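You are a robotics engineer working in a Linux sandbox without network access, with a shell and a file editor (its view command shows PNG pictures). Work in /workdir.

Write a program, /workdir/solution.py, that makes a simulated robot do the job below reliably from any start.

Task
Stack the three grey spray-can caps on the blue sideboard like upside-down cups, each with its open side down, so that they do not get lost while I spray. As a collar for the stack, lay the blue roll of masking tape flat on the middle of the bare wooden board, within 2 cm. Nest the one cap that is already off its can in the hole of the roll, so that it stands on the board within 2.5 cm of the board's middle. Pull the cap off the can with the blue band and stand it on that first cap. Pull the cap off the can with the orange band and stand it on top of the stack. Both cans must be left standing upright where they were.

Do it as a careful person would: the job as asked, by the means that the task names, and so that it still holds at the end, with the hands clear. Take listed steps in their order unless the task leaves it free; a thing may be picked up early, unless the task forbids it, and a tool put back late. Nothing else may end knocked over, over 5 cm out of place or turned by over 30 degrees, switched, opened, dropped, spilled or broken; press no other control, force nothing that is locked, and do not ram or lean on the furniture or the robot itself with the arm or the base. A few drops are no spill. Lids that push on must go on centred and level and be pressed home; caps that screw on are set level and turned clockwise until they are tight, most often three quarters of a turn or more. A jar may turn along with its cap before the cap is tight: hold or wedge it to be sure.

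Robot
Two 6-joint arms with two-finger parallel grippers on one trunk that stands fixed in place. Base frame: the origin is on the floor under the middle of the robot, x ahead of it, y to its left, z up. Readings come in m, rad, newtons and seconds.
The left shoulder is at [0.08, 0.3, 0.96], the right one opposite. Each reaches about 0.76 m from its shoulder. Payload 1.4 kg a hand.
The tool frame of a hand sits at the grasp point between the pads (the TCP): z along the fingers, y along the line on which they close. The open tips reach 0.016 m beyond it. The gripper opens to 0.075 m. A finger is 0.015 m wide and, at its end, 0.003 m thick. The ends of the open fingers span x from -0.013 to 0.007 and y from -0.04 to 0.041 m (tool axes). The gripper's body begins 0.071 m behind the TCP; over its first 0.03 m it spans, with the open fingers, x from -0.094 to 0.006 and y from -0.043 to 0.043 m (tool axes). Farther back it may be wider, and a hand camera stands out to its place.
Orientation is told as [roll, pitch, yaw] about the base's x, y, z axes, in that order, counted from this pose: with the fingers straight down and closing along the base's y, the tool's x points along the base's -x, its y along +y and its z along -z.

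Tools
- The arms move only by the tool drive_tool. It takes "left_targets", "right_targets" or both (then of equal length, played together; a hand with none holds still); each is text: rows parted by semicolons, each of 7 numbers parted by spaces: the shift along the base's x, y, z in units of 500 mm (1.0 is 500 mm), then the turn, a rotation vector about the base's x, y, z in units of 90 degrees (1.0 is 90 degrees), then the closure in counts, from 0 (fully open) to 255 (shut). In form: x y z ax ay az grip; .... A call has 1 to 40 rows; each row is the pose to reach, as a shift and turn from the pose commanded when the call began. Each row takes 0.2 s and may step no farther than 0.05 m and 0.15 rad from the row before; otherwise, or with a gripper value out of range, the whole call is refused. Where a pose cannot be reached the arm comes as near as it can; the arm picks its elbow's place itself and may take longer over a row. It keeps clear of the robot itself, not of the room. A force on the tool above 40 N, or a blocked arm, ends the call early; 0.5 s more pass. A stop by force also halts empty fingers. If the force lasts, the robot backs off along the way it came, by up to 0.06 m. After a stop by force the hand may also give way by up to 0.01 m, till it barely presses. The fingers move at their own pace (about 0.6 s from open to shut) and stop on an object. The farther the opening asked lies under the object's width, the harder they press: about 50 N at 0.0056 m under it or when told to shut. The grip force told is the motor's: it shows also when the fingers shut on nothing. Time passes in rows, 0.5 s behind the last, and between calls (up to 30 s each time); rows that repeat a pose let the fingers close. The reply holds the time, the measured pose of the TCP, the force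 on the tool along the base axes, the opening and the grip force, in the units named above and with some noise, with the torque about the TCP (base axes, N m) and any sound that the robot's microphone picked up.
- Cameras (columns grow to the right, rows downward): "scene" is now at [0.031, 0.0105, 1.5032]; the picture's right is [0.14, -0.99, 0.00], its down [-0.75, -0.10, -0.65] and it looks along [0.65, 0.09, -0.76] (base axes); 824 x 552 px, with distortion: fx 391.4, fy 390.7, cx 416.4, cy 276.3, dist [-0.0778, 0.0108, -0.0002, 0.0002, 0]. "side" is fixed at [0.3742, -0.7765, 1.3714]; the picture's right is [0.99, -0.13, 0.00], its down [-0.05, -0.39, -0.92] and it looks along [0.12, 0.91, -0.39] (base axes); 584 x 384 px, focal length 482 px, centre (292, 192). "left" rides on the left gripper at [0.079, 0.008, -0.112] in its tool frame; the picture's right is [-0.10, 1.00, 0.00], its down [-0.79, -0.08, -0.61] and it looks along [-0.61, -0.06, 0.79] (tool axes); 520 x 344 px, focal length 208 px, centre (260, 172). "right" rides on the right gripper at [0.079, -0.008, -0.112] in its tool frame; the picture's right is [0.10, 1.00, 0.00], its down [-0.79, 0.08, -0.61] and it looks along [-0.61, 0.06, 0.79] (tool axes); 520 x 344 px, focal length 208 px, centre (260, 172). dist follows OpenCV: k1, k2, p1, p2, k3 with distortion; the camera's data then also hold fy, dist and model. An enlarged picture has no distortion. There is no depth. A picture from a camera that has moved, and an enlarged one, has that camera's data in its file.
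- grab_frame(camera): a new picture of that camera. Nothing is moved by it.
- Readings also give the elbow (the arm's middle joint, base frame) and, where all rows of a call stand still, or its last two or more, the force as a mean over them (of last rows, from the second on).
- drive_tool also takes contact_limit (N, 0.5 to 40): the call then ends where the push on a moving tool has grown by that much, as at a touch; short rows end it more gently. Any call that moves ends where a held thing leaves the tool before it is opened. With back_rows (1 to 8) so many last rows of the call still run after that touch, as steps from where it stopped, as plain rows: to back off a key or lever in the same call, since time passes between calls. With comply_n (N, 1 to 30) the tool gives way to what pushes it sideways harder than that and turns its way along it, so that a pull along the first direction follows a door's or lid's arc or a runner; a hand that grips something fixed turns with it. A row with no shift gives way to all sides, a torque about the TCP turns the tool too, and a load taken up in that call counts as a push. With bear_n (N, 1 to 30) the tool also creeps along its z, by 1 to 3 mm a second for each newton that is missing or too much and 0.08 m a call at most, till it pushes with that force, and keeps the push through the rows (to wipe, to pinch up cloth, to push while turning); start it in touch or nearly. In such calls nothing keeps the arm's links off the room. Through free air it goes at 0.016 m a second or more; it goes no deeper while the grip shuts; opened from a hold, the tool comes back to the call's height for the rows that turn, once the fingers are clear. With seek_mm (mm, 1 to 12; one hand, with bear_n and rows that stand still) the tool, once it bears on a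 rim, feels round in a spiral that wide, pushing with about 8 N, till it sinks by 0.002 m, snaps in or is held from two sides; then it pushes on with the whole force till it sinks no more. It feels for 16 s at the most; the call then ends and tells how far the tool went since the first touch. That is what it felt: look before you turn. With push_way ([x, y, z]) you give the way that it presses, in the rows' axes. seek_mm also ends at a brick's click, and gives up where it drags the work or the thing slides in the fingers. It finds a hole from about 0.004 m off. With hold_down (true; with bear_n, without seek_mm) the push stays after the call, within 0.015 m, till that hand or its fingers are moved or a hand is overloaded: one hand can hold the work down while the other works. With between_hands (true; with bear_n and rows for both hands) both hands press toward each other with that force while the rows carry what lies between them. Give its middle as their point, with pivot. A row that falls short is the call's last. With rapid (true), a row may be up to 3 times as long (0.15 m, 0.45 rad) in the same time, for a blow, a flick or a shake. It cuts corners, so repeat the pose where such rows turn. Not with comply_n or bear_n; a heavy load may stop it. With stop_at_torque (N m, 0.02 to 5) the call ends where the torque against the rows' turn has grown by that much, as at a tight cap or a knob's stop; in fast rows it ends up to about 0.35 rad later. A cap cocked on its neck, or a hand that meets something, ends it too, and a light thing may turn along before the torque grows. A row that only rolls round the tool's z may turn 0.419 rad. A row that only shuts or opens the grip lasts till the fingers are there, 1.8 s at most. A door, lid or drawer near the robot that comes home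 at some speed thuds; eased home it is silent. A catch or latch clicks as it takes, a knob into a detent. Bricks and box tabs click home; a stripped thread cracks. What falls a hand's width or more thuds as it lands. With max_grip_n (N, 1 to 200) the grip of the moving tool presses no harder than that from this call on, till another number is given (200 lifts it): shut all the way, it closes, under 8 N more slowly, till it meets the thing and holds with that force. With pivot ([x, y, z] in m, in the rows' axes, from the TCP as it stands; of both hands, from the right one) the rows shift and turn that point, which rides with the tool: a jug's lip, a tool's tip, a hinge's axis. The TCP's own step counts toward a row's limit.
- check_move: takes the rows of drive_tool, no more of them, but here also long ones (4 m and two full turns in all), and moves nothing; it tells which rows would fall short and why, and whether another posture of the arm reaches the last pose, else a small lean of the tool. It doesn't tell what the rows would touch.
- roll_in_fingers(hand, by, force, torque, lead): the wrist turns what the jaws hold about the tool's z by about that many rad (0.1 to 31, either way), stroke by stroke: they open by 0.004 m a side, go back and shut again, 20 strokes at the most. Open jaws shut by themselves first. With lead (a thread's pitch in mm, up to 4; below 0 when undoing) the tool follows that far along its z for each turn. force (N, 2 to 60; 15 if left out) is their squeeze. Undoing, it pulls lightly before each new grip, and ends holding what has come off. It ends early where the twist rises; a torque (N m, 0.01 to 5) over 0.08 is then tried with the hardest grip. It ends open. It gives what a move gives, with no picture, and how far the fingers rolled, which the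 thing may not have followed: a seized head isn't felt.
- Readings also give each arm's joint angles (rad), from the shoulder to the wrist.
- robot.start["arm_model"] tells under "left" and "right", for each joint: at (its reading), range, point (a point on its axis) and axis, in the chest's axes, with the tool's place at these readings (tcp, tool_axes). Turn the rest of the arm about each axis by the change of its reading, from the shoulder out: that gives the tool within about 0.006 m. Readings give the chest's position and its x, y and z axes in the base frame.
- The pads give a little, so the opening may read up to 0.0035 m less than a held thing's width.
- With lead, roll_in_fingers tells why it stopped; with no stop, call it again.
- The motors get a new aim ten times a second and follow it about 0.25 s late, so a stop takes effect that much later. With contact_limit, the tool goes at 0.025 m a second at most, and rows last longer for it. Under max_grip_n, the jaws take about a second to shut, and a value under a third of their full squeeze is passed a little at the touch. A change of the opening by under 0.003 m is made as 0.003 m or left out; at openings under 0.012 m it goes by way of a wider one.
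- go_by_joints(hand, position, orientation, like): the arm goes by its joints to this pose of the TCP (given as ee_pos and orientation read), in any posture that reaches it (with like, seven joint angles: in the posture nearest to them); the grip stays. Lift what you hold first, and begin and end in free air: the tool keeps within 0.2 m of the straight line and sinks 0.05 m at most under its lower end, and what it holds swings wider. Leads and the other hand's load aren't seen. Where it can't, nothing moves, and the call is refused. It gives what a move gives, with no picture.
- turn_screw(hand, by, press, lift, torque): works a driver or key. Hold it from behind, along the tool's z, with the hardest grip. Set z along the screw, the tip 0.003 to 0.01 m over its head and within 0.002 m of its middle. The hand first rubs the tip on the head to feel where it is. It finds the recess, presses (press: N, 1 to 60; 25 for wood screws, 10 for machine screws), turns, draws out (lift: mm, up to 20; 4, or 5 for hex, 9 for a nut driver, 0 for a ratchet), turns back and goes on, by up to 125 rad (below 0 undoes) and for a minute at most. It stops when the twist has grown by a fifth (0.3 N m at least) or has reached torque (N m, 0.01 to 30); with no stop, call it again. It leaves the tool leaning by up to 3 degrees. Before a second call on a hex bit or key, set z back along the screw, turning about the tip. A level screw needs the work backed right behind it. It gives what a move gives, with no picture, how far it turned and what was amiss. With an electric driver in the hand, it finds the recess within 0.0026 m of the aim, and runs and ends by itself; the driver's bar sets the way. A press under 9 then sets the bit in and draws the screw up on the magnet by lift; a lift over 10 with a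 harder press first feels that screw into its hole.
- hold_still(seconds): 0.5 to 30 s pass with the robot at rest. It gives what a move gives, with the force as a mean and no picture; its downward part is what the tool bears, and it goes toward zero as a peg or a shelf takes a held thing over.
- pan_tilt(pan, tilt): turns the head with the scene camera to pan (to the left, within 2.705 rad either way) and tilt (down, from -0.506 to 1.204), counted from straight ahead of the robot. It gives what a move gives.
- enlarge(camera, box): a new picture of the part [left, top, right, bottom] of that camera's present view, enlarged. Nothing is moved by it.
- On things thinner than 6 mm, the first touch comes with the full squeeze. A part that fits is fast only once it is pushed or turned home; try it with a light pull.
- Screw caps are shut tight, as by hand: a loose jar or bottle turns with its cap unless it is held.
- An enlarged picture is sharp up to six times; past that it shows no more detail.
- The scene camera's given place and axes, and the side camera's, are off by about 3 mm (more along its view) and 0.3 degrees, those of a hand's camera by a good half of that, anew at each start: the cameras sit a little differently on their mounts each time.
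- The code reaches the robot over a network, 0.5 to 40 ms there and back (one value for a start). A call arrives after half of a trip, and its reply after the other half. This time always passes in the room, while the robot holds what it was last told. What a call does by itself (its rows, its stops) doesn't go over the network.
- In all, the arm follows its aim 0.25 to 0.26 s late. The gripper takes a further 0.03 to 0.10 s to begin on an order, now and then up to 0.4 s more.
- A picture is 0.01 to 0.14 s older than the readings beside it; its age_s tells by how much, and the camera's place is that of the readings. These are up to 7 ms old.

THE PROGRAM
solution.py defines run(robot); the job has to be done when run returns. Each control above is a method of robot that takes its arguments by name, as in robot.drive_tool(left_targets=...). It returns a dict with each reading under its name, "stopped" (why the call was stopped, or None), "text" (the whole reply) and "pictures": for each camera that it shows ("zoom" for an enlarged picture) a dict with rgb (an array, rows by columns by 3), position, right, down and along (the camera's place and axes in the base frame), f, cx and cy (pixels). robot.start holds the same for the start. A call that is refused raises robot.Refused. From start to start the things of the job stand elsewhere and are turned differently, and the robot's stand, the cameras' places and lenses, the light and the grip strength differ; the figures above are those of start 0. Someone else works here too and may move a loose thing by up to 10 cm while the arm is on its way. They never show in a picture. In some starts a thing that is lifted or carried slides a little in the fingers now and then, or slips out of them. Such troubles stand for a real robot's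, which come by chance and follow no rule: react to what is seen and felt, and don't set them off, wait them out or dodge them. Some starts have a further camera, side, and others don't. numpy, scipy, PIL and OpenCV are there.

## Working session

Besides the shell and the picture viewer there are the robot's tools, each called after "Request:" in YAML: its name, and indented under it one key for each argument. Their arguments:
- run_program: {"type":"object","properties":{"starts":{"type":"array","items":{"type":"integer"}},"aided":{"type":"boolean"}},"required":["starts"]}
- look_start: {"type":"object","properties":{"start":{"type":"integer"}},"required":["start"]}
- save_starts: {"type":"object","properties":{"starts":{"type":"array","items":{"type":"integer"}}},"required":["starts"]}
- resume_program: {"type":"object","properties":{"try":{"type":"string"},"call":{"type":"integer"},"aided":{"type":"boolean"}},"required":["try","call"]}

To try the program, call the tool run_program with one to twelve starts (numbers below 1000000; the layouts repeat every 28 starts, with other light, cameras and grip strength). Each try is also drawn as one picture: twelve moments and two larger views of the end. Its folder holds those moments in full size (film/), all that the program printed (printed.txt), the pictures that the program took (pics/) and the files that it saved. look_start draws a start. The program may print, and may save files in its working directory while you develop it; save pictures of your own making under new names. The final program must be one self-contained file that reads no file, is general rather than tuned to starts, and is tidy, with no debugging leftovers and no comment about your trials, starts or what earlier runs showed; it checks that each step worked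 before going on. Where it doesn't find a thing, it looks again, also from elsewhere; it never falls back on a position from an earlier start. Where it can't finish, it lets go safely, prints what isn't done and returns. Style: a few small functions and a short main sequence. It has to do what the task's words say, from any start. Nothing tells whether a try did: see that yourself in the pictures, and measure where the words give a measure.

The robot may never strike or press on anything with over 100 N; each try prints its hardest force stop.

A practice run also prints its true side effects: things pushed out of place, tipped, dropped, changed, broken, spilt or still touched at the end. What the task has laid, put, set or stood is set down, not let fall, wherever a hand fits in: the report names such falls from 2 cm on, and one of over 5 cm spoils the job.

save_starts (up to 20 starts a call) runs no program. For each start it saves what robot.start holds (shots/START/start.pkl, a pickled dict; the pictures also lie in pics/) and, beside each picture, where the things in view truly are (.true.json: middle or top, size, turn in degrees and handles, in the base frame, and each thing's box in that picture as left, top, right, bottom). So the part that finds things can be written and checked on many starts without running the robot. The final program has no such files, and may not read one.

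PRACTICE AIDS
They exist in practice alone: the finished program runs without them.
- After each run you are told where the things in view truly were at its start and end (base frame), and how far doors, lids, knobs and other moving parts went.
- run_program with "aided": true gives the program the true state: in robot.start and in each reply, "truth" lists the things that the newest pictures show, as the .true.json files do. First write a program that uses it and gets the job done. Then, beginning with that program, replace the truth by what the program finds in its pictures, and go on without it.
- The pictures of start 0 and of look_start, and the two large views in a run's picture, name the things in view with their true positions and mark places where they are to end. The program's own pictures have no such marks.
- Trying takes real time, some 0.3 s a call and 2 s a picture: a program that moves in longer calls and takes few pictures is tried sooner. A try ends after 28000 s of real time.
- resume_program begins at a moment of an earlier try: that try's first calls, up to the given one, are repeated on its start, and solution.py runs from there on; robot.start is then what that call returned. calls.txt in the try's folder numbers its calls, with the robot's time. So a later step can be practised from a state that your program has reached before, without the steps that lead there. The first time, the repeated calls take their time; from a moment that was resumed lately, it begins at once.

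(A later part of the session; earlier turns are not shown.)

```bash
cd /workdir; ls; wc -l parts/*.py good_051.py; cmp good_051.py runs/051_start586/solution.py && echo same; ls runs | tail -15
```

```text
__pycache__
build.sh
camerr.pkl
ctl.py
dev.py
dev2.py
e1.py
e2.py
e3.py
e4.py
ed.py
ends.py
geo0.py
good_034.py
good_037.py
good_042.py
good_043.py
good_051.py
harness.py
kin.py
lg.sh
lib_truth.py
mont.py
parts
parts_v1
parts_v2
parts_v3
parts_v4
parts_v5
parts_v6
parts_v7
pics
runs
shots
solution.py
start0
stub_cal.py
stub_look.py
stub_main.py
stub_peek.py
stub_peek2.py
stub_seat.py
stub_slip.py
stub_tip.py
stub_toss.py
t1.py
t10.py
t11.py
t12.py
t12b.py
t13.py
t14.py
t15.py
t16.py
t17.py
t18.py
t19.py
t2.py
t20.py
t21.py
t22.py
t23.py
t24.py
t25.py
t26.py
t27.py
t28.py
t29.py
t3.py
t30.py
t31.py
t32.py
t33.py
t34.py
t35.py
t36.py
t37.py
t38.py
t4.py
t40.py
t41.py
t42.py
t43.py
t5.py
t6.py
t7.py
t8.py
t9.py
tossview.py
vis0.py
    99 parts/a_geo.py
   240 parts/b_vision.py
   272 parts/c_survey.py
   294 parts/d_arm.py
   127 parts/e_plan.py
   461 parts/f_job.py
  1453 good_051.py
  2946 total
same
058_start0
058_start1
059_start586
060_start11
060_start12
060_start13
060_start17
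060_start19
060_start2
060_start21
060_start3
060_start4
060_start6
060_start7
060_start8
```

```bash
cd /workdir; cp good_051.py solution.py; cat parts/f_job.py
```

```text
# ---------------------------------------------------------------- handling things

TAPE_GRIPS = [Grip(0.023, (30, 70), 45, [(0.015, 0.055), (0, 0.026)], aside=way * 0.047, force=30, width=0.042,
                   holds=(0.012, 0.03)) for way in (1, -1)]
LOOSE_GRIP = Grip(0.045, (46, 66), 56, [(0.06, 0.04), (0.03, 0.012)], back=0.003, force=15)
TUMBLED_GRIP = Grip(0.04, (50, 62), 58, LOOSE_GRIP.stages, back=0.004, force=15)
TIPPED_GRIP = Grip(0.03, (-40, -20), -32, [(-0.03, 0.05)])
PULL_GRIP = Grip(0.036, (44, 76), 54, [(0.07, 0.015), (0.035, 0.003)], back=0.003)
CAN_GRIP = Grip(0.11, (82, 88), 86, [(0.075, 0.02), (0.04, 0.005)], shut=0.058, holds=(0.061, 0.07))
HOVER = Grip(0.13, (40, 60), 50, [], back=0.06)


def park_pose(arm):
    place = np.array([0.3, 0.42 * arm.side, 1.08])
    return Pose(place, tool_axes(heading(arm, place), 1.05))


def unfold(arms):
    """Lifts both hands from between the things and takes them out of the head camera's way."""
    drive({arm: arm.rows_to([Pose([*arm.pose.p[:2], 1.07], tool_axes(0, 0.6)), park_pose(arm)], 0.025) for arm in arms})
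    for arm in arms:
        arm.calibrate()


def park(arm):
    if norm(arm.pose.p - park_pose(arm).p) > 0.05:
        travel(arm, park_pose(arm))


def take_bearings(arms, world):
    """Learns the offsets of the joints from looks at the roll and the board in several postures."""
    tape, board = world.tape, world.board
    for arm in arms:
        arm.forget()
        for shape, thing, lean in [(TAPE, tape, 0), (TAPE, tape, -0.8), (TAPE, tape, 0.6), (BOARD, board, 0)]:
            facing = heading(arm, thing.p) + lean * arm.side
            cost, (tool,) = agree_on(Site(arm, HOVER, thing.p, world.posts(), facing=facing, leeway=20 if lean else 40))
            if cost < 0.8 or not arm.offsets.any():
                travel(arm, tool)
                arm.learn(shape, thing)
        park(arm)
    world.survey()
    if world.lost or max(norm(world.tape.p - tape.p), norm(world.board.p - board.p)) > 0.008:
        raise Trouble("the roll or the board has moved meanwhile")
    world.has_bearings = True


def approach(arm, tool, shape, thing):
    """Goes to a pose short of a thing and sees from there where it truly is."""
    travel(arm, tool)
    if arm.held:
        arm.check_hold()
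    arm.sight(shape, thing, 0.025)


def shut_on(arm, shape, thing, grip, tool):
    """Steers the fingers round a thing by the hand's camera and shuts them."""
    arm.width = grip.width
    approach(arm, backed(tool, *grip.stages[0]), shape, thing)
    arm.way = grip
    for stage in [*grip.stages[1:], (0, 0)]:
        for _ in range(3):
            arm.settle(backed(tool, *stage), 0.0015)
            if (grip is CAN_GRIP and not any(stage)) or arm.sight(shape, thing) < 0.002:
                break
    arm.grip(grip.shut, grip.force)
    if not grip.holds[0] < arm.opening < grip.holds[1]:
        raise Trouble("the fingers did not shut on the thing")


def lift(arm, height):
    goal = arm.pose + height * UP
    for _ in range(8):
        if arm.miss(goal)[0][2] > 0.005:
            arm.shift(*arm.miss(goal))


def take(arm, shape, thing, grip, tool):
    """Picks up a cap or the roll."""
    shut_on(arm, shape, thing, grip, tool)
    arm.held, arm.held_at = shape, arm.pose.inverse() * thing
    arm.check_hold()
    arm.world.remove(thing)
    lift(arm, 0.035)
    arm.check_hold()


def righting(arm, tool):
    """The turn from a tool pose that makes the held thing upright."""
    return rotvec(swing(tool.R @ arm.held_at.R[:, 2], UP))


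def tool_for(arm, foot, tool, most=0.15, lean=0):
    """The pose near the given one in which the held thing stands at a place, righted by a limited turn."""
    R = turn(-lean * tool.R[:, 1]) @ turn(clipped(righting(arm, tool), most)) @ tool.R
    load = Pose(R=R) * arm.held_at
    return Pose(foot - flat(load.p) - arm.held.bottom(load) * UP, R)


def aim(arm, foot, tool):
    """The pose in which the held thing stands at a place: upright or, where reach is short, leaning back a little."""
    if norm(righting(arm, tool)) > 0.2:
        raise Trouble(f"the thing has turned in the {arm.name} hand")
    slack = arm.balls(tool_for(arm, foot, tool))[2]
    return tool_for(arm, foot, tool, lean=0 if arm.held in CANS else np.clip(4 * (0.025 - slack), 0, 0.09))


def let_go(arm):
    """Opens the fingers and draws them back the way they came."""
    grip, arm.held, arm.way = arm.way, None, None
    arm.grip(grip.width)
    raised = arm.reading + 0.008 * UP
    drive({arm: arm.rows_to([raised, backed(raised, *grip.stages[0])], 0.008)})


def free_spots(world, posts, radius):
    """Places on the open middle of the sideboard, where both hands can work."""
    spots = lattice(ALONG_TOP, [0.04, 0.2], [0.04, 0.04]) + [max(world.front, 0.4) + 0.04, 0, TABLE]
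    gaps = gap_to_posts(spots[:, None], radius, posts)
    return spots[gaps >= min(0.03, gaps.max())]


def put_aside(arm):
    """Stands the held cap or roll on a free spot from which either hand can take it."""
    world, grip, posts = arm.world, arm.way, arm.world.posts()
    leaning = 8 * abs(grip.tilts - level_numbers(tool_for(arm, UP, arm.pose, np.pi))[4])
    taker = arm.other if grip is TIPPED_GRIP else arm
    site = min((Site(arm, grip, spot, posts, facing=heading(taker, spot))
                for spot in free_spots(world, posts, arm.held.radius)),
               key=lambda site: (site.costs + leaning).min() + abs(site.foot[1])
               + sum(Site(one, LOOSE_GRIP, site.foot, posts).costs.min() for one in (arm, arm.other)))
    tool = site.pose((site.costs + leaning).argmin())
    travel(arm, tool_for(arm, site.foot + 0.035 * UP, tool, 0.06), 0.02)
    with suppress(Trouble):
        arm.check_hold()
    arm.touch_down(tool_for(arm, site.foot, tool, 0.06))
    if arm.held in CAPS:
        world.loose[Pose(site.foot)] = arm.held
    else:
        world.tape = Pose(site.foot)
    let_go(arm)


# ---------------------------------------------------------------- the cans

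def can_site(arm, foot, posts, **how):
    return Site(arm, CAN_GRIP, foot, posts, CAN.post(foot), **how)


def burden(arm, *places):
    """The cost of bearing a can as far out as these places; it counts for more after a setback."""
    reach = max(norm(flat(place - shoulder_axis(arm.side))) for place in places)
    return 7 * (1 + arm.world.attempt) * reach + 60 * max(reach - 0.57, 0)


def take_can(arm, name, tool):
    can = arm.world.cans[name]
    shut_on(arm, CAN_TOP if arm.world.capped[name] else BARE_TOP, can, CAN_GRIP, tool)
    arm.held, arm.held_at = arm.world.can_shape(name), arm.pose.inverse() * can
    arm.world.homes.setdefault(name, can)


def stand_can(arm):
    """Stands the held can where it is."""
    arm.touch_down(tool_for(arm, arm.world.ground((arm.pose * arm.held_at).p), arm.pose, 0))


def carry_can(arm, name, foot, tool):
    """Carries the held can low over the top, stands it at a place and keeps it in the fingers."""
    def check_height(most):
        if (arm.pose * arm.held_at).p[2] > TABLE + most:
            raise Trouble("the can has slid in the fingers")

    del arm.world.cans[name]
    try:
        lift(arm, 0.022)
        check_height(0.045)
        arm.follow(route(arm, aim(arm, foot + 0.026 * UP, tool)), 0.015)
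        arm.touch_down(aim(arm, foot, tool))
        check_height(0.018)
    finally:
        arm.world.cans[name] = Pose(flat((arm.pose * arm.held_at).p) + TABLE * UP)


def move_can(arms, world, name, place):
    can = world.cans[name]
    posts = world.posts(without=[can])
    plans = {arm: agree_on(can_site(arm, can.p, posts), can_site(arm, place.p, posts)) for arm in arms}
    arm = min(arms, key=lambda arm: plans[arm][0] + burden(arm, can.p, place.p))
    pick, put = plans[arm][1]
    take_can(arm, name, pick)
    carry_can(arm, name, place.p, put)
    let_go(arm)


def make_room(arm, tools):
    """Stands a can aside for a while if the arm would brush it in one of these poses; tells whether it did."""
    world, arms = arm.world, (arm, arm.other)
    centres, radii = (np.concatenate(part) for part in zip(*(arm.balls(tool)[:2] for tool in tools)))
    for name, can in world.cans.items():
        if gap_to_posts(centres, radii, world.can_shape(name).post(can.p)) < 0.006:
            posts = world.posts(without=[can])
            spots = lattice(ALONG_TOP, [0.09, 0.15], [0.03, 0.03]) + can.p
            spots = spots[world.is_bare(spots, 0.05) & (abs(spots[:, 1]) > 0.2)]
            if len(spots):
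                nearer = min(arms, key=lambda one: burden(one, can.p))
                spot = min(spots, key=lambda spot: crowding(gap_to_posts(centres, radii, CAN.post(spot)) - 0.04)
                           + 3 * norm(spot - can.p) + can_site(nearer, spot, posts).costs.min())
                world.lay_bys[name] = Pose(spot)
                move_can(arms, world, name, Pose(spot))
                return True
    return False


# ---------------------------------------------------------------- the roll and the stack

def lay_tape(arms, world):
    tape, goal = world.tape, world.board.p + BOARD_H * UP
    posts = world.posts(without=[tape])
    _, (pick, put), arm, grip = cheapest(
        (*agree_on(Site(arm, grip, tape.p, posts), Site(arm, grip, goal, posts[posts[:, 3] > goal[2]])), arm, grip)
        for arm in arms for grip in TAPE_GRIPS)
    if make_room(arm, [pick, put]):
        return
    goal[0] -= np.clip(0.05 - arm.balls(put)[2], 0, 0.01)
    take(arm, TAPE, tape, grip, pick)
    approach(arm, backed(aim(arm, goal, put), 0.03, 0.04), BOARD, world.board)
    arm.settle(aim(arm, goal + 0.016 * UP, put), 0.003)
    arm.check_hold()
    arm.sight(BOARD, world.board)
    arm.touch_down(aim(arm, goal, put))
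    world.tape = Pose(goal)
    let_go(arm)


def stack_site(arm, grip):
    world = arm.world
    foot = world.stack[-1].p + CAP_H * UP if world.stack else world.tape.p
    return Site(arm, grip, foot, world.posts(without=[*world.stack, *world.loose, world.tape]))


def hover(arm, base, under, put, gap, tolerance):
    """Centres the held cap over its base; from so near, the stack shows too little of itself to tell its lean."""
    foot = under.p + (base.height + gap) * UP
    for _ in range(5):
        arm.settle(aim(arm, foot, put), 0.6 * tolerance)
        arm.check_hold()
        arm.sight(base, under, doubt=FREE if base is TAPE else STEADY)
        if norm(arm.miss(aim(arm, foot, put))[0]) < tolerance:
            return


def is_seated(arm, foot):
    """Whether the held cap is down at a place and upright enough to stay there."""
    cap = arm.pose * arm.held_at
    return norm(flat(cap.p - foot)) < 0.004 and CAP.bottom(cap) - foot[2] < 0.006 and cap.R[2, 2] > np.cos(0.12)


def stack_cap(arm, put):
    """Stands the held cap in the roll or on the top cap, and lets go only when it is seated."""
    world = arm.world
    under = world.stack[-1] if world.stack else world.tape
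    base = Shape(CAP.hull, collar=world.tape.p - under.p) if world.stack else TAPE
    rim = under.p + base.height * UP
    foot = rim if world.stack else under.p
    approach(arm, backed(aim(arm, rim, put), 0.075, 0.03), base, under)
    hover(arm, base, under, put, 0.022, 0.006)
    for _ in range(3):
        hover(arm, base, under, put, 0.012 if world.stack else 0.007, 0.002)
        arm.touch_down(aim(arm, foot, put), seen=True)
        if is_seated(arm, foot):
            world.stack.append(Pose(foot))
            return let_go(arm)
        lift(arm, rim[2] - foot[2] + 0.015)
    raise Trouble("the cap does not sit centred and upright")


def stack_loose_cap(arms, world):
    """Stacks the lightest of the loose caps; their greys darken in the order of the stack."""
    cap = max(world.loose, key=lambda cap: world.view.lightness(cap.apply(ring(0.015, CAP_H, 12))))
    posts = world.posts(without=[cap])
    _, (pick, put), arm = cheapest((*agree_on(Site(arm, LOOSE_GRIP, cap.p, posts), stack_site(arm, LOOSE_GRIP)), arm)
                                   for arm in arms)
    if make_room(arm, [pick, put]):
        return
    take(arm, CAP, cap, LOOSE_GRIP, pick)
    stack_cap(arm, put)


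def tip_over(arms, world, cap):
    """Gives a tumbled cap a quarter turn away from the hand; three at the most bring it upright."""
    def plan(arm, quarters, facing=None, leeway=60):
        cost, (pick,) = agree_on(Site(arm, TUMBLED_GRIP, cap.p, posts, facing=facing, leeway=leeway))
        return cost - quarters, arm, quarters, pick

    posts, yaw = world.posts(without=[cap]), np.arctan2(cap.R[1, 0], cap.R[0, 0])
    ways = [(3, yaw, 0), (1, yaw + np.pi, 0)] if world.loose[cap] is LYING else [(2,)]
    _, arm, quarters, pick = cheapest(plan(arm, *way) for arm in arms for way in ways)
    if make_room(arm, [pick]):
        return
    cap.R = turn(level_numbers(pick)[3] * UP)
    take(arm, CAPS[quarters], cap, TUMBLED_GRIP, pick)
    arm.held, arm.way = CAPS[(quarters + 1) % 4], TIPPED_GRIP
    arm.held_at = arm.held_at * tipped(quarters) * tipped(quarters + 1).inverse()
    put_aside(arm)


def clear_away(arms, world):
    """Takes the top cap, or else the roll, from where it cannot stay to a free spot."""
    shape, thing, grips = (CAP, world.stack[-1], [LOOSE_GRIP]) if world.stack else (TAPE, world.tape, TAPE_GRIPS)
    posts = world.posts(without=world.stack + [world.tape])
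    _, (pick,), arm, grip = cheapest((*agree_on(Site(arm, grip, thing.p, posts, R=thing.R)), arm, grip)
                                     for arm in arms for grip in grips)
    take(arm, shape, thing, grip, pick)
    put_aside(arm)


# ---------------------------------------------------------------- pulling the caps off

def plan_pull(holder, can, berth):
    """Cost, holder, work spot, the holder's poses at can, spot and berth, and the puller's at cap and stack."""
    puller, posts = holder.other, holder.world.posts(without=[can])
    here, back = (can_site(holder, place.p, posts) for place in (can, berth))
    stack = stack_site(puller, PULL_GRIP)
    detour = 1 + min(stack_site(arm, LOOSE_GRIP).costs.min() for arm in (holder, puller))
    direct = stack.costs.min() < detour
    extra = (0 if direct else detour) + burden(holder, can.p, berth.p)
    least = (here.costs + back.costs).min() + (stack.costs.min() if direct else 0)
    spots, best = free_spots(holder.world, posts, CAP_R), (np.inf,)
    remote = extra + 4 * abs(spots[:, 1]) + norm(spots - can.p)
    for i, yaw in product(remote.argsort(), -holder.side * np.radians([80, 65, 95])):
        there = can_site(holder, spots[i], posts, facing=yaw, leeway=0, stages=[(0, 0.03)])
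        cost, holding = agree_on(here, there, back)
        if remote[i] + max(cost, least) + 0.3 < best[0]:
            cap = Site(puller, PULL_GRIP, spots[i] + CAN_RIM * UP, posts, other=holder.balls(holding[1])[:2],
                       facing=yaw + holder.side * np.pi, leeway=35, stages=[*PULL_GRIP.stages, (0, 0.07)])
            more, (pull, put) = agree_on(cap, stack if direct else cap)
            plan = remote[i] + cost + more, holder, spots[i], *holding, pull, put if direct else None
            best = cheapest([best, plan])
    return best


def pull_apart(holder, puller):
    """Draws the cap up ever harder, at last in tugs, while the other hand keeps the can down; both stay level."""
    starts = {arm: arm.pose for arm in (holder, puller)}
    rests = {arm: arm.command for arm in (holder, puller)}

    def parted():
        return holder.miss(starts[holder])[0][2] - puller.miss(starts[puller])[0][2] > 0.022

    def strained(arm, by):
        miss, twist = arm.miss(starts[arm])
        by = 0.5 * flat(miss) + (by + min(miss[2], 0) * (arm is holder)) * UP
        return [Pose(arm.command.p + by, turn(0.7 * twist) @ arm.command.R)]

    with suppress(Trouble, holder.robot.Refused):
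        for _ in range(20):
            if not parted() and norm(puller.command.p - puller.reading.p) < 0.05:
                drive({holder: strained(holder, -0.0045), puller: strained(puller, 0.007)})
        for more in (0.4, 0.8, 1.2, 1.6, 2.0, 2.4):
            if not parted():
                shares = 1 + more * np.array([0.25, 0.5, 0.75, 1, 1, 0.75, 0.5, 0.25, 0])
                drive({arm: list(arm.reading.toward(arm.command, shares)) for arm in starts})
    done = parted()
    if done:
        rests[puller] = puller.read_as(starts[puller] + max(0.06, puller.pose.p[2] - starts[puller].p[2]) * UP)
    drive({arm: arm.rows_to([rest], 0.015) for arm, rest in rests.items()})
    if not done:
        raise Trouble("the cap does not come off")


def uncap(arms, world, name):
    can = world.cans[name]
    berth = world.lay_bys.get(name, world.homes.get(name, can))
    _, holder, spot, pick, hold, back, pull, put = cheapest(plan_pull(arm, can, berth) for arm in arms)
    puller = holder.other
    take_can(holder, name, pick)
    carry_can(holder, name, spot, hold)
    can = world.cans[name]
    shut_on(puller, CAN_TOP, can, PULL_GRIP, pull + (can.p - spot))
    puller.held_at = puller.pose.inverse() * (can + CAN_RIM * UP)
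    pull_apart(holder, puller)
    world.capped[name], holder.held, puller.held = False, BARE_CAN, CAP
    puller.check_hold()
    aside = max(can.p, berth.p, key=lambda place: place[1] * puller.side) + [0, 0.13 * puller.side, 0.26]
    travel(puller, Pose(aside, tool_axes(heading(puller, aside), level_numbers(pull)[4])))
    carry_can(holder, name, berth.p, back)
    let_go(holder)
    park(holder)
    if put is None:
        put_aside(puller)
    else:
        stack_cap(puller, put)


# ---------------------------------------------------------------- the job

def next_step(arms, world):
    """The first part of the job that is not done, and what does it."""
    for name, home in world.homes.items():
        berth = home if len(world.stack) == 3 else world.lay_bys.get(name, home)
        due = not world.capped[name] or (world.lost and world.attempt > 1)
        if due and norm(world.cans[name].p - berth.p) > 0.02:
            return f"the can with the {name} band is not back in its place", lambda: move_can(arms, world, name, berth)
    if world.lost:
        raise world.lost
    if not world.has_bearings:
        return "the hands have not found their bearings", lambda: take_bearings(arms, world)
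    if norm(flat(world.tape.p - world.board.p)) > (0.018 if world.stack else 0.014) or is_propped(world.tape):
        step = clear_away if world.stack or is_propped(world.tape) else lay_tape
        return "the roll is not flat on the board's middle", lambda: step(arms, world)
    for cap, shape in world.loose.items():
        if shape is not CAP:
            return "a cap does not stand with its open side down", lambda: tip_over(arms, world, cap)
    if world.loose:
        return "a loose cap is not stacked", lambda: stack_loose_cap(arms, world)
    for name in ("blue", "orange"):
        if world.capped[name]:
            return f"the can with the {name} band still has its cap", lambda: uncap(arms, world, name)
    return None, None


def free_hands(arms):
    """Puts down whatever the hands still hold and takes them clear."""
    for arm in arms:
        if arm.way and (not arm.held or arm.opening < arm.way.holds[0]):
            let_go(arm)
    for arm in arms:
        if arm.held in CANS:
            stand_can(arm)
            let_go(arm)
    for arm in sorted(arms, key=lambda arm: arm.held is not None):
        if arm.held:
            arm.shift(0.03 * UP)
            put_aside(arm)
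        park(arm)


def run(robot):
    world = World(robot)
    arms = left, right = Arm(robot, world, "left"), Arm(robot, world, "right")
    left.other, right.other = right, left
    wanting = "the things were not found"
    for _ in range(40):
        try:
            free_hands(arms) if world.board else unfold(arms)
            world.survey()
            wanting, step = next_step(arms, world)
            if step is None:
                return print("The caps are stacked in the roll and both cans are in their places.")
            step()
            world.attempt = 0
        except (Trouble, robot.Refused) as trouble:
            print(f"Setback: {trouble}.")
            world.attempt += 1
            if world.attempt > 8:
                break
    with suppress(Trouble, robot.Refused):
        free_hands(arms)
    print(f"The job is not done: {world.lost or wanting}.")
```

```bash
cd /workdir; cat parts/a_geo.py parts/c_survey.py
```

```text
from contextlib import suppress
from itertools import product

import cv2
import numpy as np
from scipy.spatial.transform import Rotation

UP = np.array([0.0, 0.0, 1.0])
FLIP = np.diag([-1.0, 1, -1])
TABLE = 0.80
CAP_R, CAP_H = 0.033, 0.0512
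CAN_RIM, CAN_H = 0.1474, 0.179
TAPE_R, TAPE_H = 0.056, 0.025
BOARD_HALF, BOARD_H = np.array([0.095, 0.065]), 0.018
OPEN = 0.075


class Trouble(Exception):
    """A step did not go as planned."""


# ---------------------------------------------------------------- geometry

def norm(v):
    return np.linalg.norm(v, axis=-1)


def unit(v):
    return v / np.maximum(norm(v), 1e-9)[..., None]


def dot(a, b):
    return (a * b).sum(-1, keepdims=True)


def flat(v):
    return v * np.array([1.0, 1.0, 0.0])


def clipped(v, most):
    return unit(v) * min(norm(v), most)


def turn(vector):
    return Rotation.from_rotvec(vector.reshape(-1, 3)).as_matrix().reshape(vector.shape + (3,))


def rotvec(matrix):
    return Rotation.from_matrix(matrix).as_rotvec()


def swing(a, b):
    """The least turn that takes the direction a to b."""
    axis = np.cross(a, b)
    return turn(unit(axis) * np.arctan2(norm(axis), a @ b))


def tool_axes(yaw, tilt):
    """Tool axes (columns): fingers close level, point along yaw, raised from straight down by tilt."""
    yaw, tilt = np.broadcast_arrays(yaw, tilt)
    c, s, ct, st = np.cos(yaw), np.sin(yaw), np.cos(tilt), np.sin(tilt)
    return np.stack([np.stack([-c * ct, -s * ct, -st], -1), np.stack([-s, c, 0 * c], -1),
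                     np.stack([c * st, s * st, -ct], -1)], -1)


class Pose:
    """A place and three axes; the arrays may hold many poses."""

    def __init__(self, p=(0, 0, 0), R=np.eye(3)):
        self.p, self.R = np.asarray(p, float), R

    def __mul__(self, other):
        return Pose(self.p + (self.R @ other.p[..., None])[..., 0], self.R @ other.R)

    def __add__(self, shift):
        return Pose(self.p + shift, self.R)

    def __getitem__(self, i):
        return Pose(self.p[i], self.R[i])

    def inverse(self):
        return Pose(-self.R.T @ self.p, self.R.T)

    def apply(self, points):
        return self.p[..., None, :] + points @ np.swapaxes(self.R, -1, -2)

    def toward(self, other, shares):
        shares = np.asarray(shares)[:, None]
        return Pose(self.p + shares * (other.p - self.p), turn(shares * rotvec(other.R @ self.R.T)) @ self.R)


def ring(radius, height, n=72):
    a = np.arange(n) * 2 * np.pi / n
    return np.c_[radius * np.cos(a), radius * np.sin(a), np.full(n, height)]


def lathe(profile):
    return np.vstack([ring(radius, height) for radius, height in profile])


# ---------------------------------------------------------------- finding the things

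# Colours as log(red / green) and log(blue / green) beyond those of the sideboard's top, and their spread.
COLOURS = {"top": (0, 0, 0.07), "grey": (0.18, -0.05, 0.06), "wood": (0.34, -0.36, 0.1),
           "blue": (-0.17, 0.45, 0.2), "orange": (0.75, -0.9, 0.3)}
ALONG_TOP = [[1, 0, 0], [0, 1, 0]]
SLIDING = [0.01, 0.01, 0.001, 1e-6, 1e-6, 1e-6]
TURNING = [0.01, 0.01, 0.001, 1e-6, 1e-6, 0.15]
TILTING = [0.01, 0.01, 0.001, 0.15, 0.15, 1e-6]
FREE = [0.02, 0.02, 0.02, 0.06, 0.06, 0.06]
STEADY = [0.02, 0.02, 0.02, 0.005, 0.005, 1e-6]
UNTURNED = [0.02, 0.02, 0.02, 1e-6, 1e-6, 1e-6]


def colour_maps(view):
    log = np.log(cv2.GaussianBlur(view.rgb.astype(np.float32), (0, 0), 0.7) + 4)
    tone = np.dstack([log[..., 0] - log[..., 1], log[..., 2] - log[..., 1], log[..., 1]])
    middle = lattice(ALONG_TOP, [0.12, 0.3], [0.01, 0.01]) + [0.55, 0, TABLE]
    tone -= np.median(view.read(tone, view.project(middle)), 0)
    maps = {name: np.exp(-0.5 * (norm(tone[..., :2] - np.float32([a, b])) / spread) ** 2)
            for name, (a, b, spread) in COLOURS.items()}
    maps["grey"] *= tone[..., 2] > -0.55
    maps["vivid"] = np.float32(abs(tone[..., 0] - COLOURS["grey"][0]) > 0.45)
    return maps


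def front(radius, heights):
    """Points on the side of a round thing that faces the robot."""
    return np.vstack([ring(radius, z, 12)[4:9] for z in heights])


def rectangle(half, height):
    share = np.linspace(-1, 1, 5)
    return np.array([[*(half * corner), height] for s in share for corner in ((s, 1), (s, -1), (1, s), (-1, s))])


def probes_for(name):
    """Where a thing shows a colour, and where it does not: (points, colour, shown)."""
    if name == "board":
        return [(rectangle(BOARD_HALF - 0.008, BOARD_H), "wood", True),
                (rectangle(BOARD_HALF + 0.025, BOARD_H), "wood", False)]
    if name == "tape":
        return [(ring(0.049, TAPE_H, 16), "blue", True), (ring(0.025, TAPE_H, 8), "blue", False),
                (ring(0.08, TAPE_H, 12), "blue", False)]
    if name == "cap":
        return [(np.vstack([ring(0.024, CAP_H, 8), front(CAP_R, [0.012, 0.03])]), "grey", True),
                (ring(0.065, CAP_H / 2, 12), "grey", False)]
    return [(front(CAP_R, [CAN_RIM - 0.006]), name, True), (front(CAP_R, [CAN_RIM + 0.012]), name, False),
            (front(0.028, [0.01, 0.05, 0.09]), "top", False), (front(0.05, [0]), "top", True)]


def is_propped(thing):
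    return thing.R[2, 2] < np.cos(0.1)


def is_upturned(view, cap):
    """A cap that stands the wrong way up shows its inside, which is unevenly lit and darker than its wall."""
    top = cap.apply(lathe([(radius, CAP_H) for radius in (0.008, 0.016, 0.023)]))
    if view.shows(top).mean() < 0.5:
        return False
    dark, middle, bright = view.lightness(top[view.shows(top)], [10, 50, 90])
    return middle < 0.9 * view.lightness(cap.apply(front(CAP_R, [0.03, 0.04]))) and bright - dark > 0.15 * middle


class World:
    """What the head camera has shown of the things on the sideboard."""

    def __init__(self, robot):
        self.robot = robot
        self.board = self.tape = self.front = self.lost = None
        self.cans, self.capped, self.loose, self.stack, self.clutter = {}, {}, {}, [], []
        self.homes, self.lay_bys, self.has_bearings, self.attempt = {}, {}, False, 0

    def glance(self):
        """A new picture of the whole top."""
        pan, tilt = [(0, 0.9), (0.25, 0.8), (-0.25, 1.0)][self.attempt % 3]
        self.robot.pan_tilt(pan=pan, tilt=tilt)
        self.view = View(self.robot.grab_frame(camera="scene"))
        self.maps = colour_maps(self.view)
        self.unexplained = (self.maps["top"] < 0.1).astype(np.uint8)

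    def close_up(self, shape, pose):
        pixels = self.view.project(pose.apply(shape.hull))
        width = min(max(1.5 * np.ptp(pixels[:, 0]), 2.2 * np.ptp(pixels[:, 1]), 190), self.view.size[0])
        half = np.array([width / 2, width / 3])
        middle = np.clip((pixels.min(0) + pixels.max(0)) / 2, half, self.view.size - half)
        return View(self.robot.enlarge(camera="scene", box=[int(v) for v in np.r_[middle - half, middle + half]]))

    def ground(self, places):
        """The given places, set on the sideboard or on the board."""
        places = flat(places) + TABLE * UP
        if self.board is not None:
            on_board = (abs((places - self.board.p) @ self.board.R)[..., :2] < BOARD_HALF).all(-1)
            places = places + on_board[..., None] * BOARD_H * UP
        return places

    def candidates(self, name, count=4):
        """The poses at which the picture's colours suit a thing best."""
        step, yaws = (0.01, np.arange(0, np.pi, 0.13)) if name == "board" else (0.005, [0])
        places = lattice(ALONG_TOP, [0.26, 0.55], [step, step]) + [0.55, 0, TABLE]
        places = places if name == "board" else self.ground(places)
        score = np.ones((len(places), len(yaws)))
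        for i, yaw in enumerate(yaws):
            for points, colour, shown in probes_for(name):
                pixels = self.view.project(places[:, None] + points @ turn(yaw * UP).T)
                share = self.view.read(self.maps[colour], pixels).mean(1)
                score[:, i] *= share if shown else 1 - share
        for _ in range(count):
            i, j = np.unravel_index(score.argmax(), score.shape)
            if score[i, j] < 0.12:
                return
            score[norm(places - places[i]) < 0.04] = 0
            yield Pose(places[i], turn(yaws[j] * UP))

    def can_shape(self, name):
        return CAN if self.capped[name] else BARE_CAN

    def bodies(self):
        known = [(TAPE, self.tape)] if self.tape else []
        known += [(self.can_shape(name), can) for name, can in self.cans.items()]
        return known + [(CAP, cap) for cap in self.stack] + [(shape, cap) for cap, shape in self.loose.items()]

    def remove(self, thing):
        """Notes that a hand has taken up the roll or a cap."""
        self.loose.pop(thing, None)
        self.stack = [cap for cap in self.stack if cap is not thing]
        self.tape = None if thing is self.tape else self.tape

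    def screen(self, view, shape, pose):
        """Leaves out of a view what other things hide of a thing."""
        for other, place in self.bodies():
            apart = shape is BOARD or norm(flat(place.p - pose.p)) > 0.025
            if apart or (shape.collar is None and (shape is TAPE) != (other is TAPE)):
                view.screen_by(other, place)

    def measure(self, shape, guess, doubt=SLIDING, view=None):
        """Fits a thing in an enlarged picture; its lowest point stays at the height guessed."""
        view = view or self.close_up(shape, guess)
        view.screens = []
        self.screen(view, shape, guess)
        pose, match = fit(view, shape, guess, doubt, lattice(ALONG_TOP, [0.026, 0.02], [0.001, 0.001]))
        ray = pose.p + shape.middle - view.camera.p
        return pose + ray * (shape.bottom(guess) - shape.bottom(pose)) / ray[2], match

    def erase(self, shape, pose):
        """Takes the colours of a thing that is accounted for out of the search."""
        rest = 1 - self.view.silhouette(pose.apply(shape.hull))
        for colour in ("grey", "blue", "orange"):
            self.maps[colour] *= rest
        self.unexplained &= rest

    def find_board(self):
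        for guess in [self.board] * bool(self.board) + list(self.candidates("board")):
            view, fits = self.close_up(BOARD, guess), []
            for yaw in (0, 0.07, -0.07, 0.14, -0.14):
                fits.append(self.measure(BOARD, guess * Pose(R=turn(yaw * UP)), TURNING, view))
                if fits[-1][1] > 0.8:
                    break
            board, match = best_fit(fits)
            if match > 0.6:
                self.board = board
                return
        raise Trouble("the board was not found")

    def find_tape(self):
        """The roll lies flat or, if it has fallen on an edge, propped on that."""
        for guess in list(self.candidates("tape")) + [self.tape] * bool(self.tape):
            view = self.close_up(TAPE, guess)
            fits = [self.measure(TAPE, guess, view=view)]
            if fits[0][1] < 0.8 and not self.stack:
                for lean in ring(0.22, 0, 6):
                    propped = Pose(flat(guess.p) + (TABLE + TAPE_R * norm(lean)) * UP, turn(lean))
                    tape, match = self.measure(TAPE, propped, TILTING, view)
                    fits.append((tape, match - 0.12 if is_propped(tape) else 0))
            tape, match = best_fit(fits)
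            if match > 0.55:
                self.tape = tape
                return
        raise Trouble("the roll was not found")

    def find_can(self, name):
        self.cans.pop(name, None)
        for guess in self.candidates(name):
            view = self.close_up(CAN, guess)
            can, match = self.measure(CAN_BODY, guess, view=view)
            if match > 0.5:
                cap, match = self.measure(CAP, can + CAN_RIM * UP, view=view)
                self.capped[name] = match > 0.6
                self.cans[name] = cap + -CAN_RIM * UP if self.capped[name] else can
                return self.erase(self.can_shape(name), can)
        raise Trouble(f"the can with the {name} band was not found")

    def find_stack(self):
        """The caps that stand in the roll, from the lowest up; only the top cap shows its whole outline."""
        self.stack, best = [], 0
        view = self.close_up(CAN, self.tape)
        tops = [self.measure(CAP_TOP, self.tape + level * CAP_H * UP, view=view) for level in range(3)]
        for level, (top, match) in enumerate(tops):
            grey = self.view.read(self.maps["grey"], self.view.project(top.apply(ring(0.015, CAP_H, 12)))).mean()
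            centred = norm(flat(top.p - self.tape.p)) < 0.012 + 0.008 * level
            if centred and grey > 0.15 and match > max(0.42 if level else 0.72, best - 0.1):
                self.stack, best = [top + below * CAP_H * UP for below in range(-level, 1)], match
        self.erase(TAPE, self.tape)
        for cap in self.stack:
            self.erase(CAP, cap)
        self.loose = {self.stack.pop(): UPTURNED} if self.stack and is_upturned(view, self.stack[-1]) else {}

    def find_cap(self):
        """A loose cap's pose and shape: it stands either way up or, after a fall, lies on its side."""
        for guess in self.candidates("cap"):
            view = self.close_up(CAP, guess)
            cap, match = self.measure(CAP, guess, view=view)
            fits = [(cap, match, UPTURNED if is_upturned(view, cap) else CAP)]
            for yaw in np.arange(0, 2 * np.pi, np.pi / 12) if match < 0.85 else []:
                cap, match = self.measure(LYING, guess * Pose(R=turn(yaw * UP)), TURNING, view)
                fits.append((cap, match - 0.15, LYING))
            cap, match, shape = best_fit(fits)
            if match > 0.55:
                self.erase(shape, cap)
                return cap, shape
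        raise Trouble("not all caps were found")

    def find_loose(self):
        """The caps that are neither stacked nor on a can."""
        while len(self.stack) + len(self.loose) + sum(self.capped.values()) < 3:
            self.loose.update([self.find_cap()])

    def find_clutter(self):
        """Posts for whatever else is there: coloured things as high as the picture allows, plain patches flat."""
        self.erase(BOARD, self.board)
        self.front = min(thing.p[0] for thing in [self.tape, *self.loose, *self.cans.values()])
        places = lattice(ALONG_TOP, [0.24, 0.54], [0.03, 0.03]) + [0.54, 0, TABLE]
        places = places[(places[:, 0] > self.front - 0.03) & (places[:, 0] < self.board.p[0])]
        column = np.arange(0.005, 0.17, 0.015)[:, None] * UP
        solid = cv2.morphologyEx(self.unexplained, cv2.MORPH_OPEN, np.ones((5, 5), np.uint8))
        pixels = self.view.project(places[:, None] + column)
        filled = np.cumprod(self.view.read(solid, pixels), 1)
        vivid = (filled * self.view.read(self.maps["vivid"], pixels)).max(1) > 0.5
        heights = np.where(vivid, 0.015 * filled.sum(1), 0.02 * filled[:, 0])
        self.clutter = [(*place[:2], 0.02, TABLE + height) for place, height in zip(places, heights) if height > 0]

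    def survey(self):
        """Finds all things anew; one that a can may be hiding is noted as lost, and the search goes on."""
        def search(*finders):
            try:
                for find in finders:
                    find()
            except Trouble as trouble:
                self.lost = self.lost or trouble

        self.glance()
        self.lost = None
        search(self.find_board)
        search(self.find_tape, self.find_stack)
        for name in ("orange", "blue"):
            self.find_can(name)
        search(self.find_loose)
        if not self.lost and not self.clutter:
            self.find_clutter()

    def is_bare(self, places, radius):
        """Whether the head camera has shown nothing but the sideboard's top round these places."""
        return self.view.read(self.maps["top"], self.view.project(places[:, None] + ring(radius, 0, 16))).min(1) > 0.1

    def posts(self, without=()):
        """All things as upright cylinders (x, y, radius, top), but for those that stand at the given poses."""
        posts = [shape.post(pose.p)[0] for shape, pose in self.bodies()
                 if not any(norm(pose.p - other.p) < 1e-6 for other in without)]
        tiles = self.board.apply(lattice(ALONG_TOP, [0.06, 0.03], [0.06, 0.03]))
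        return np.array(posts + [(*tile[:2], 0.042, TABLE + BOARD_H) for tile in tiles] + self.clutter)
```

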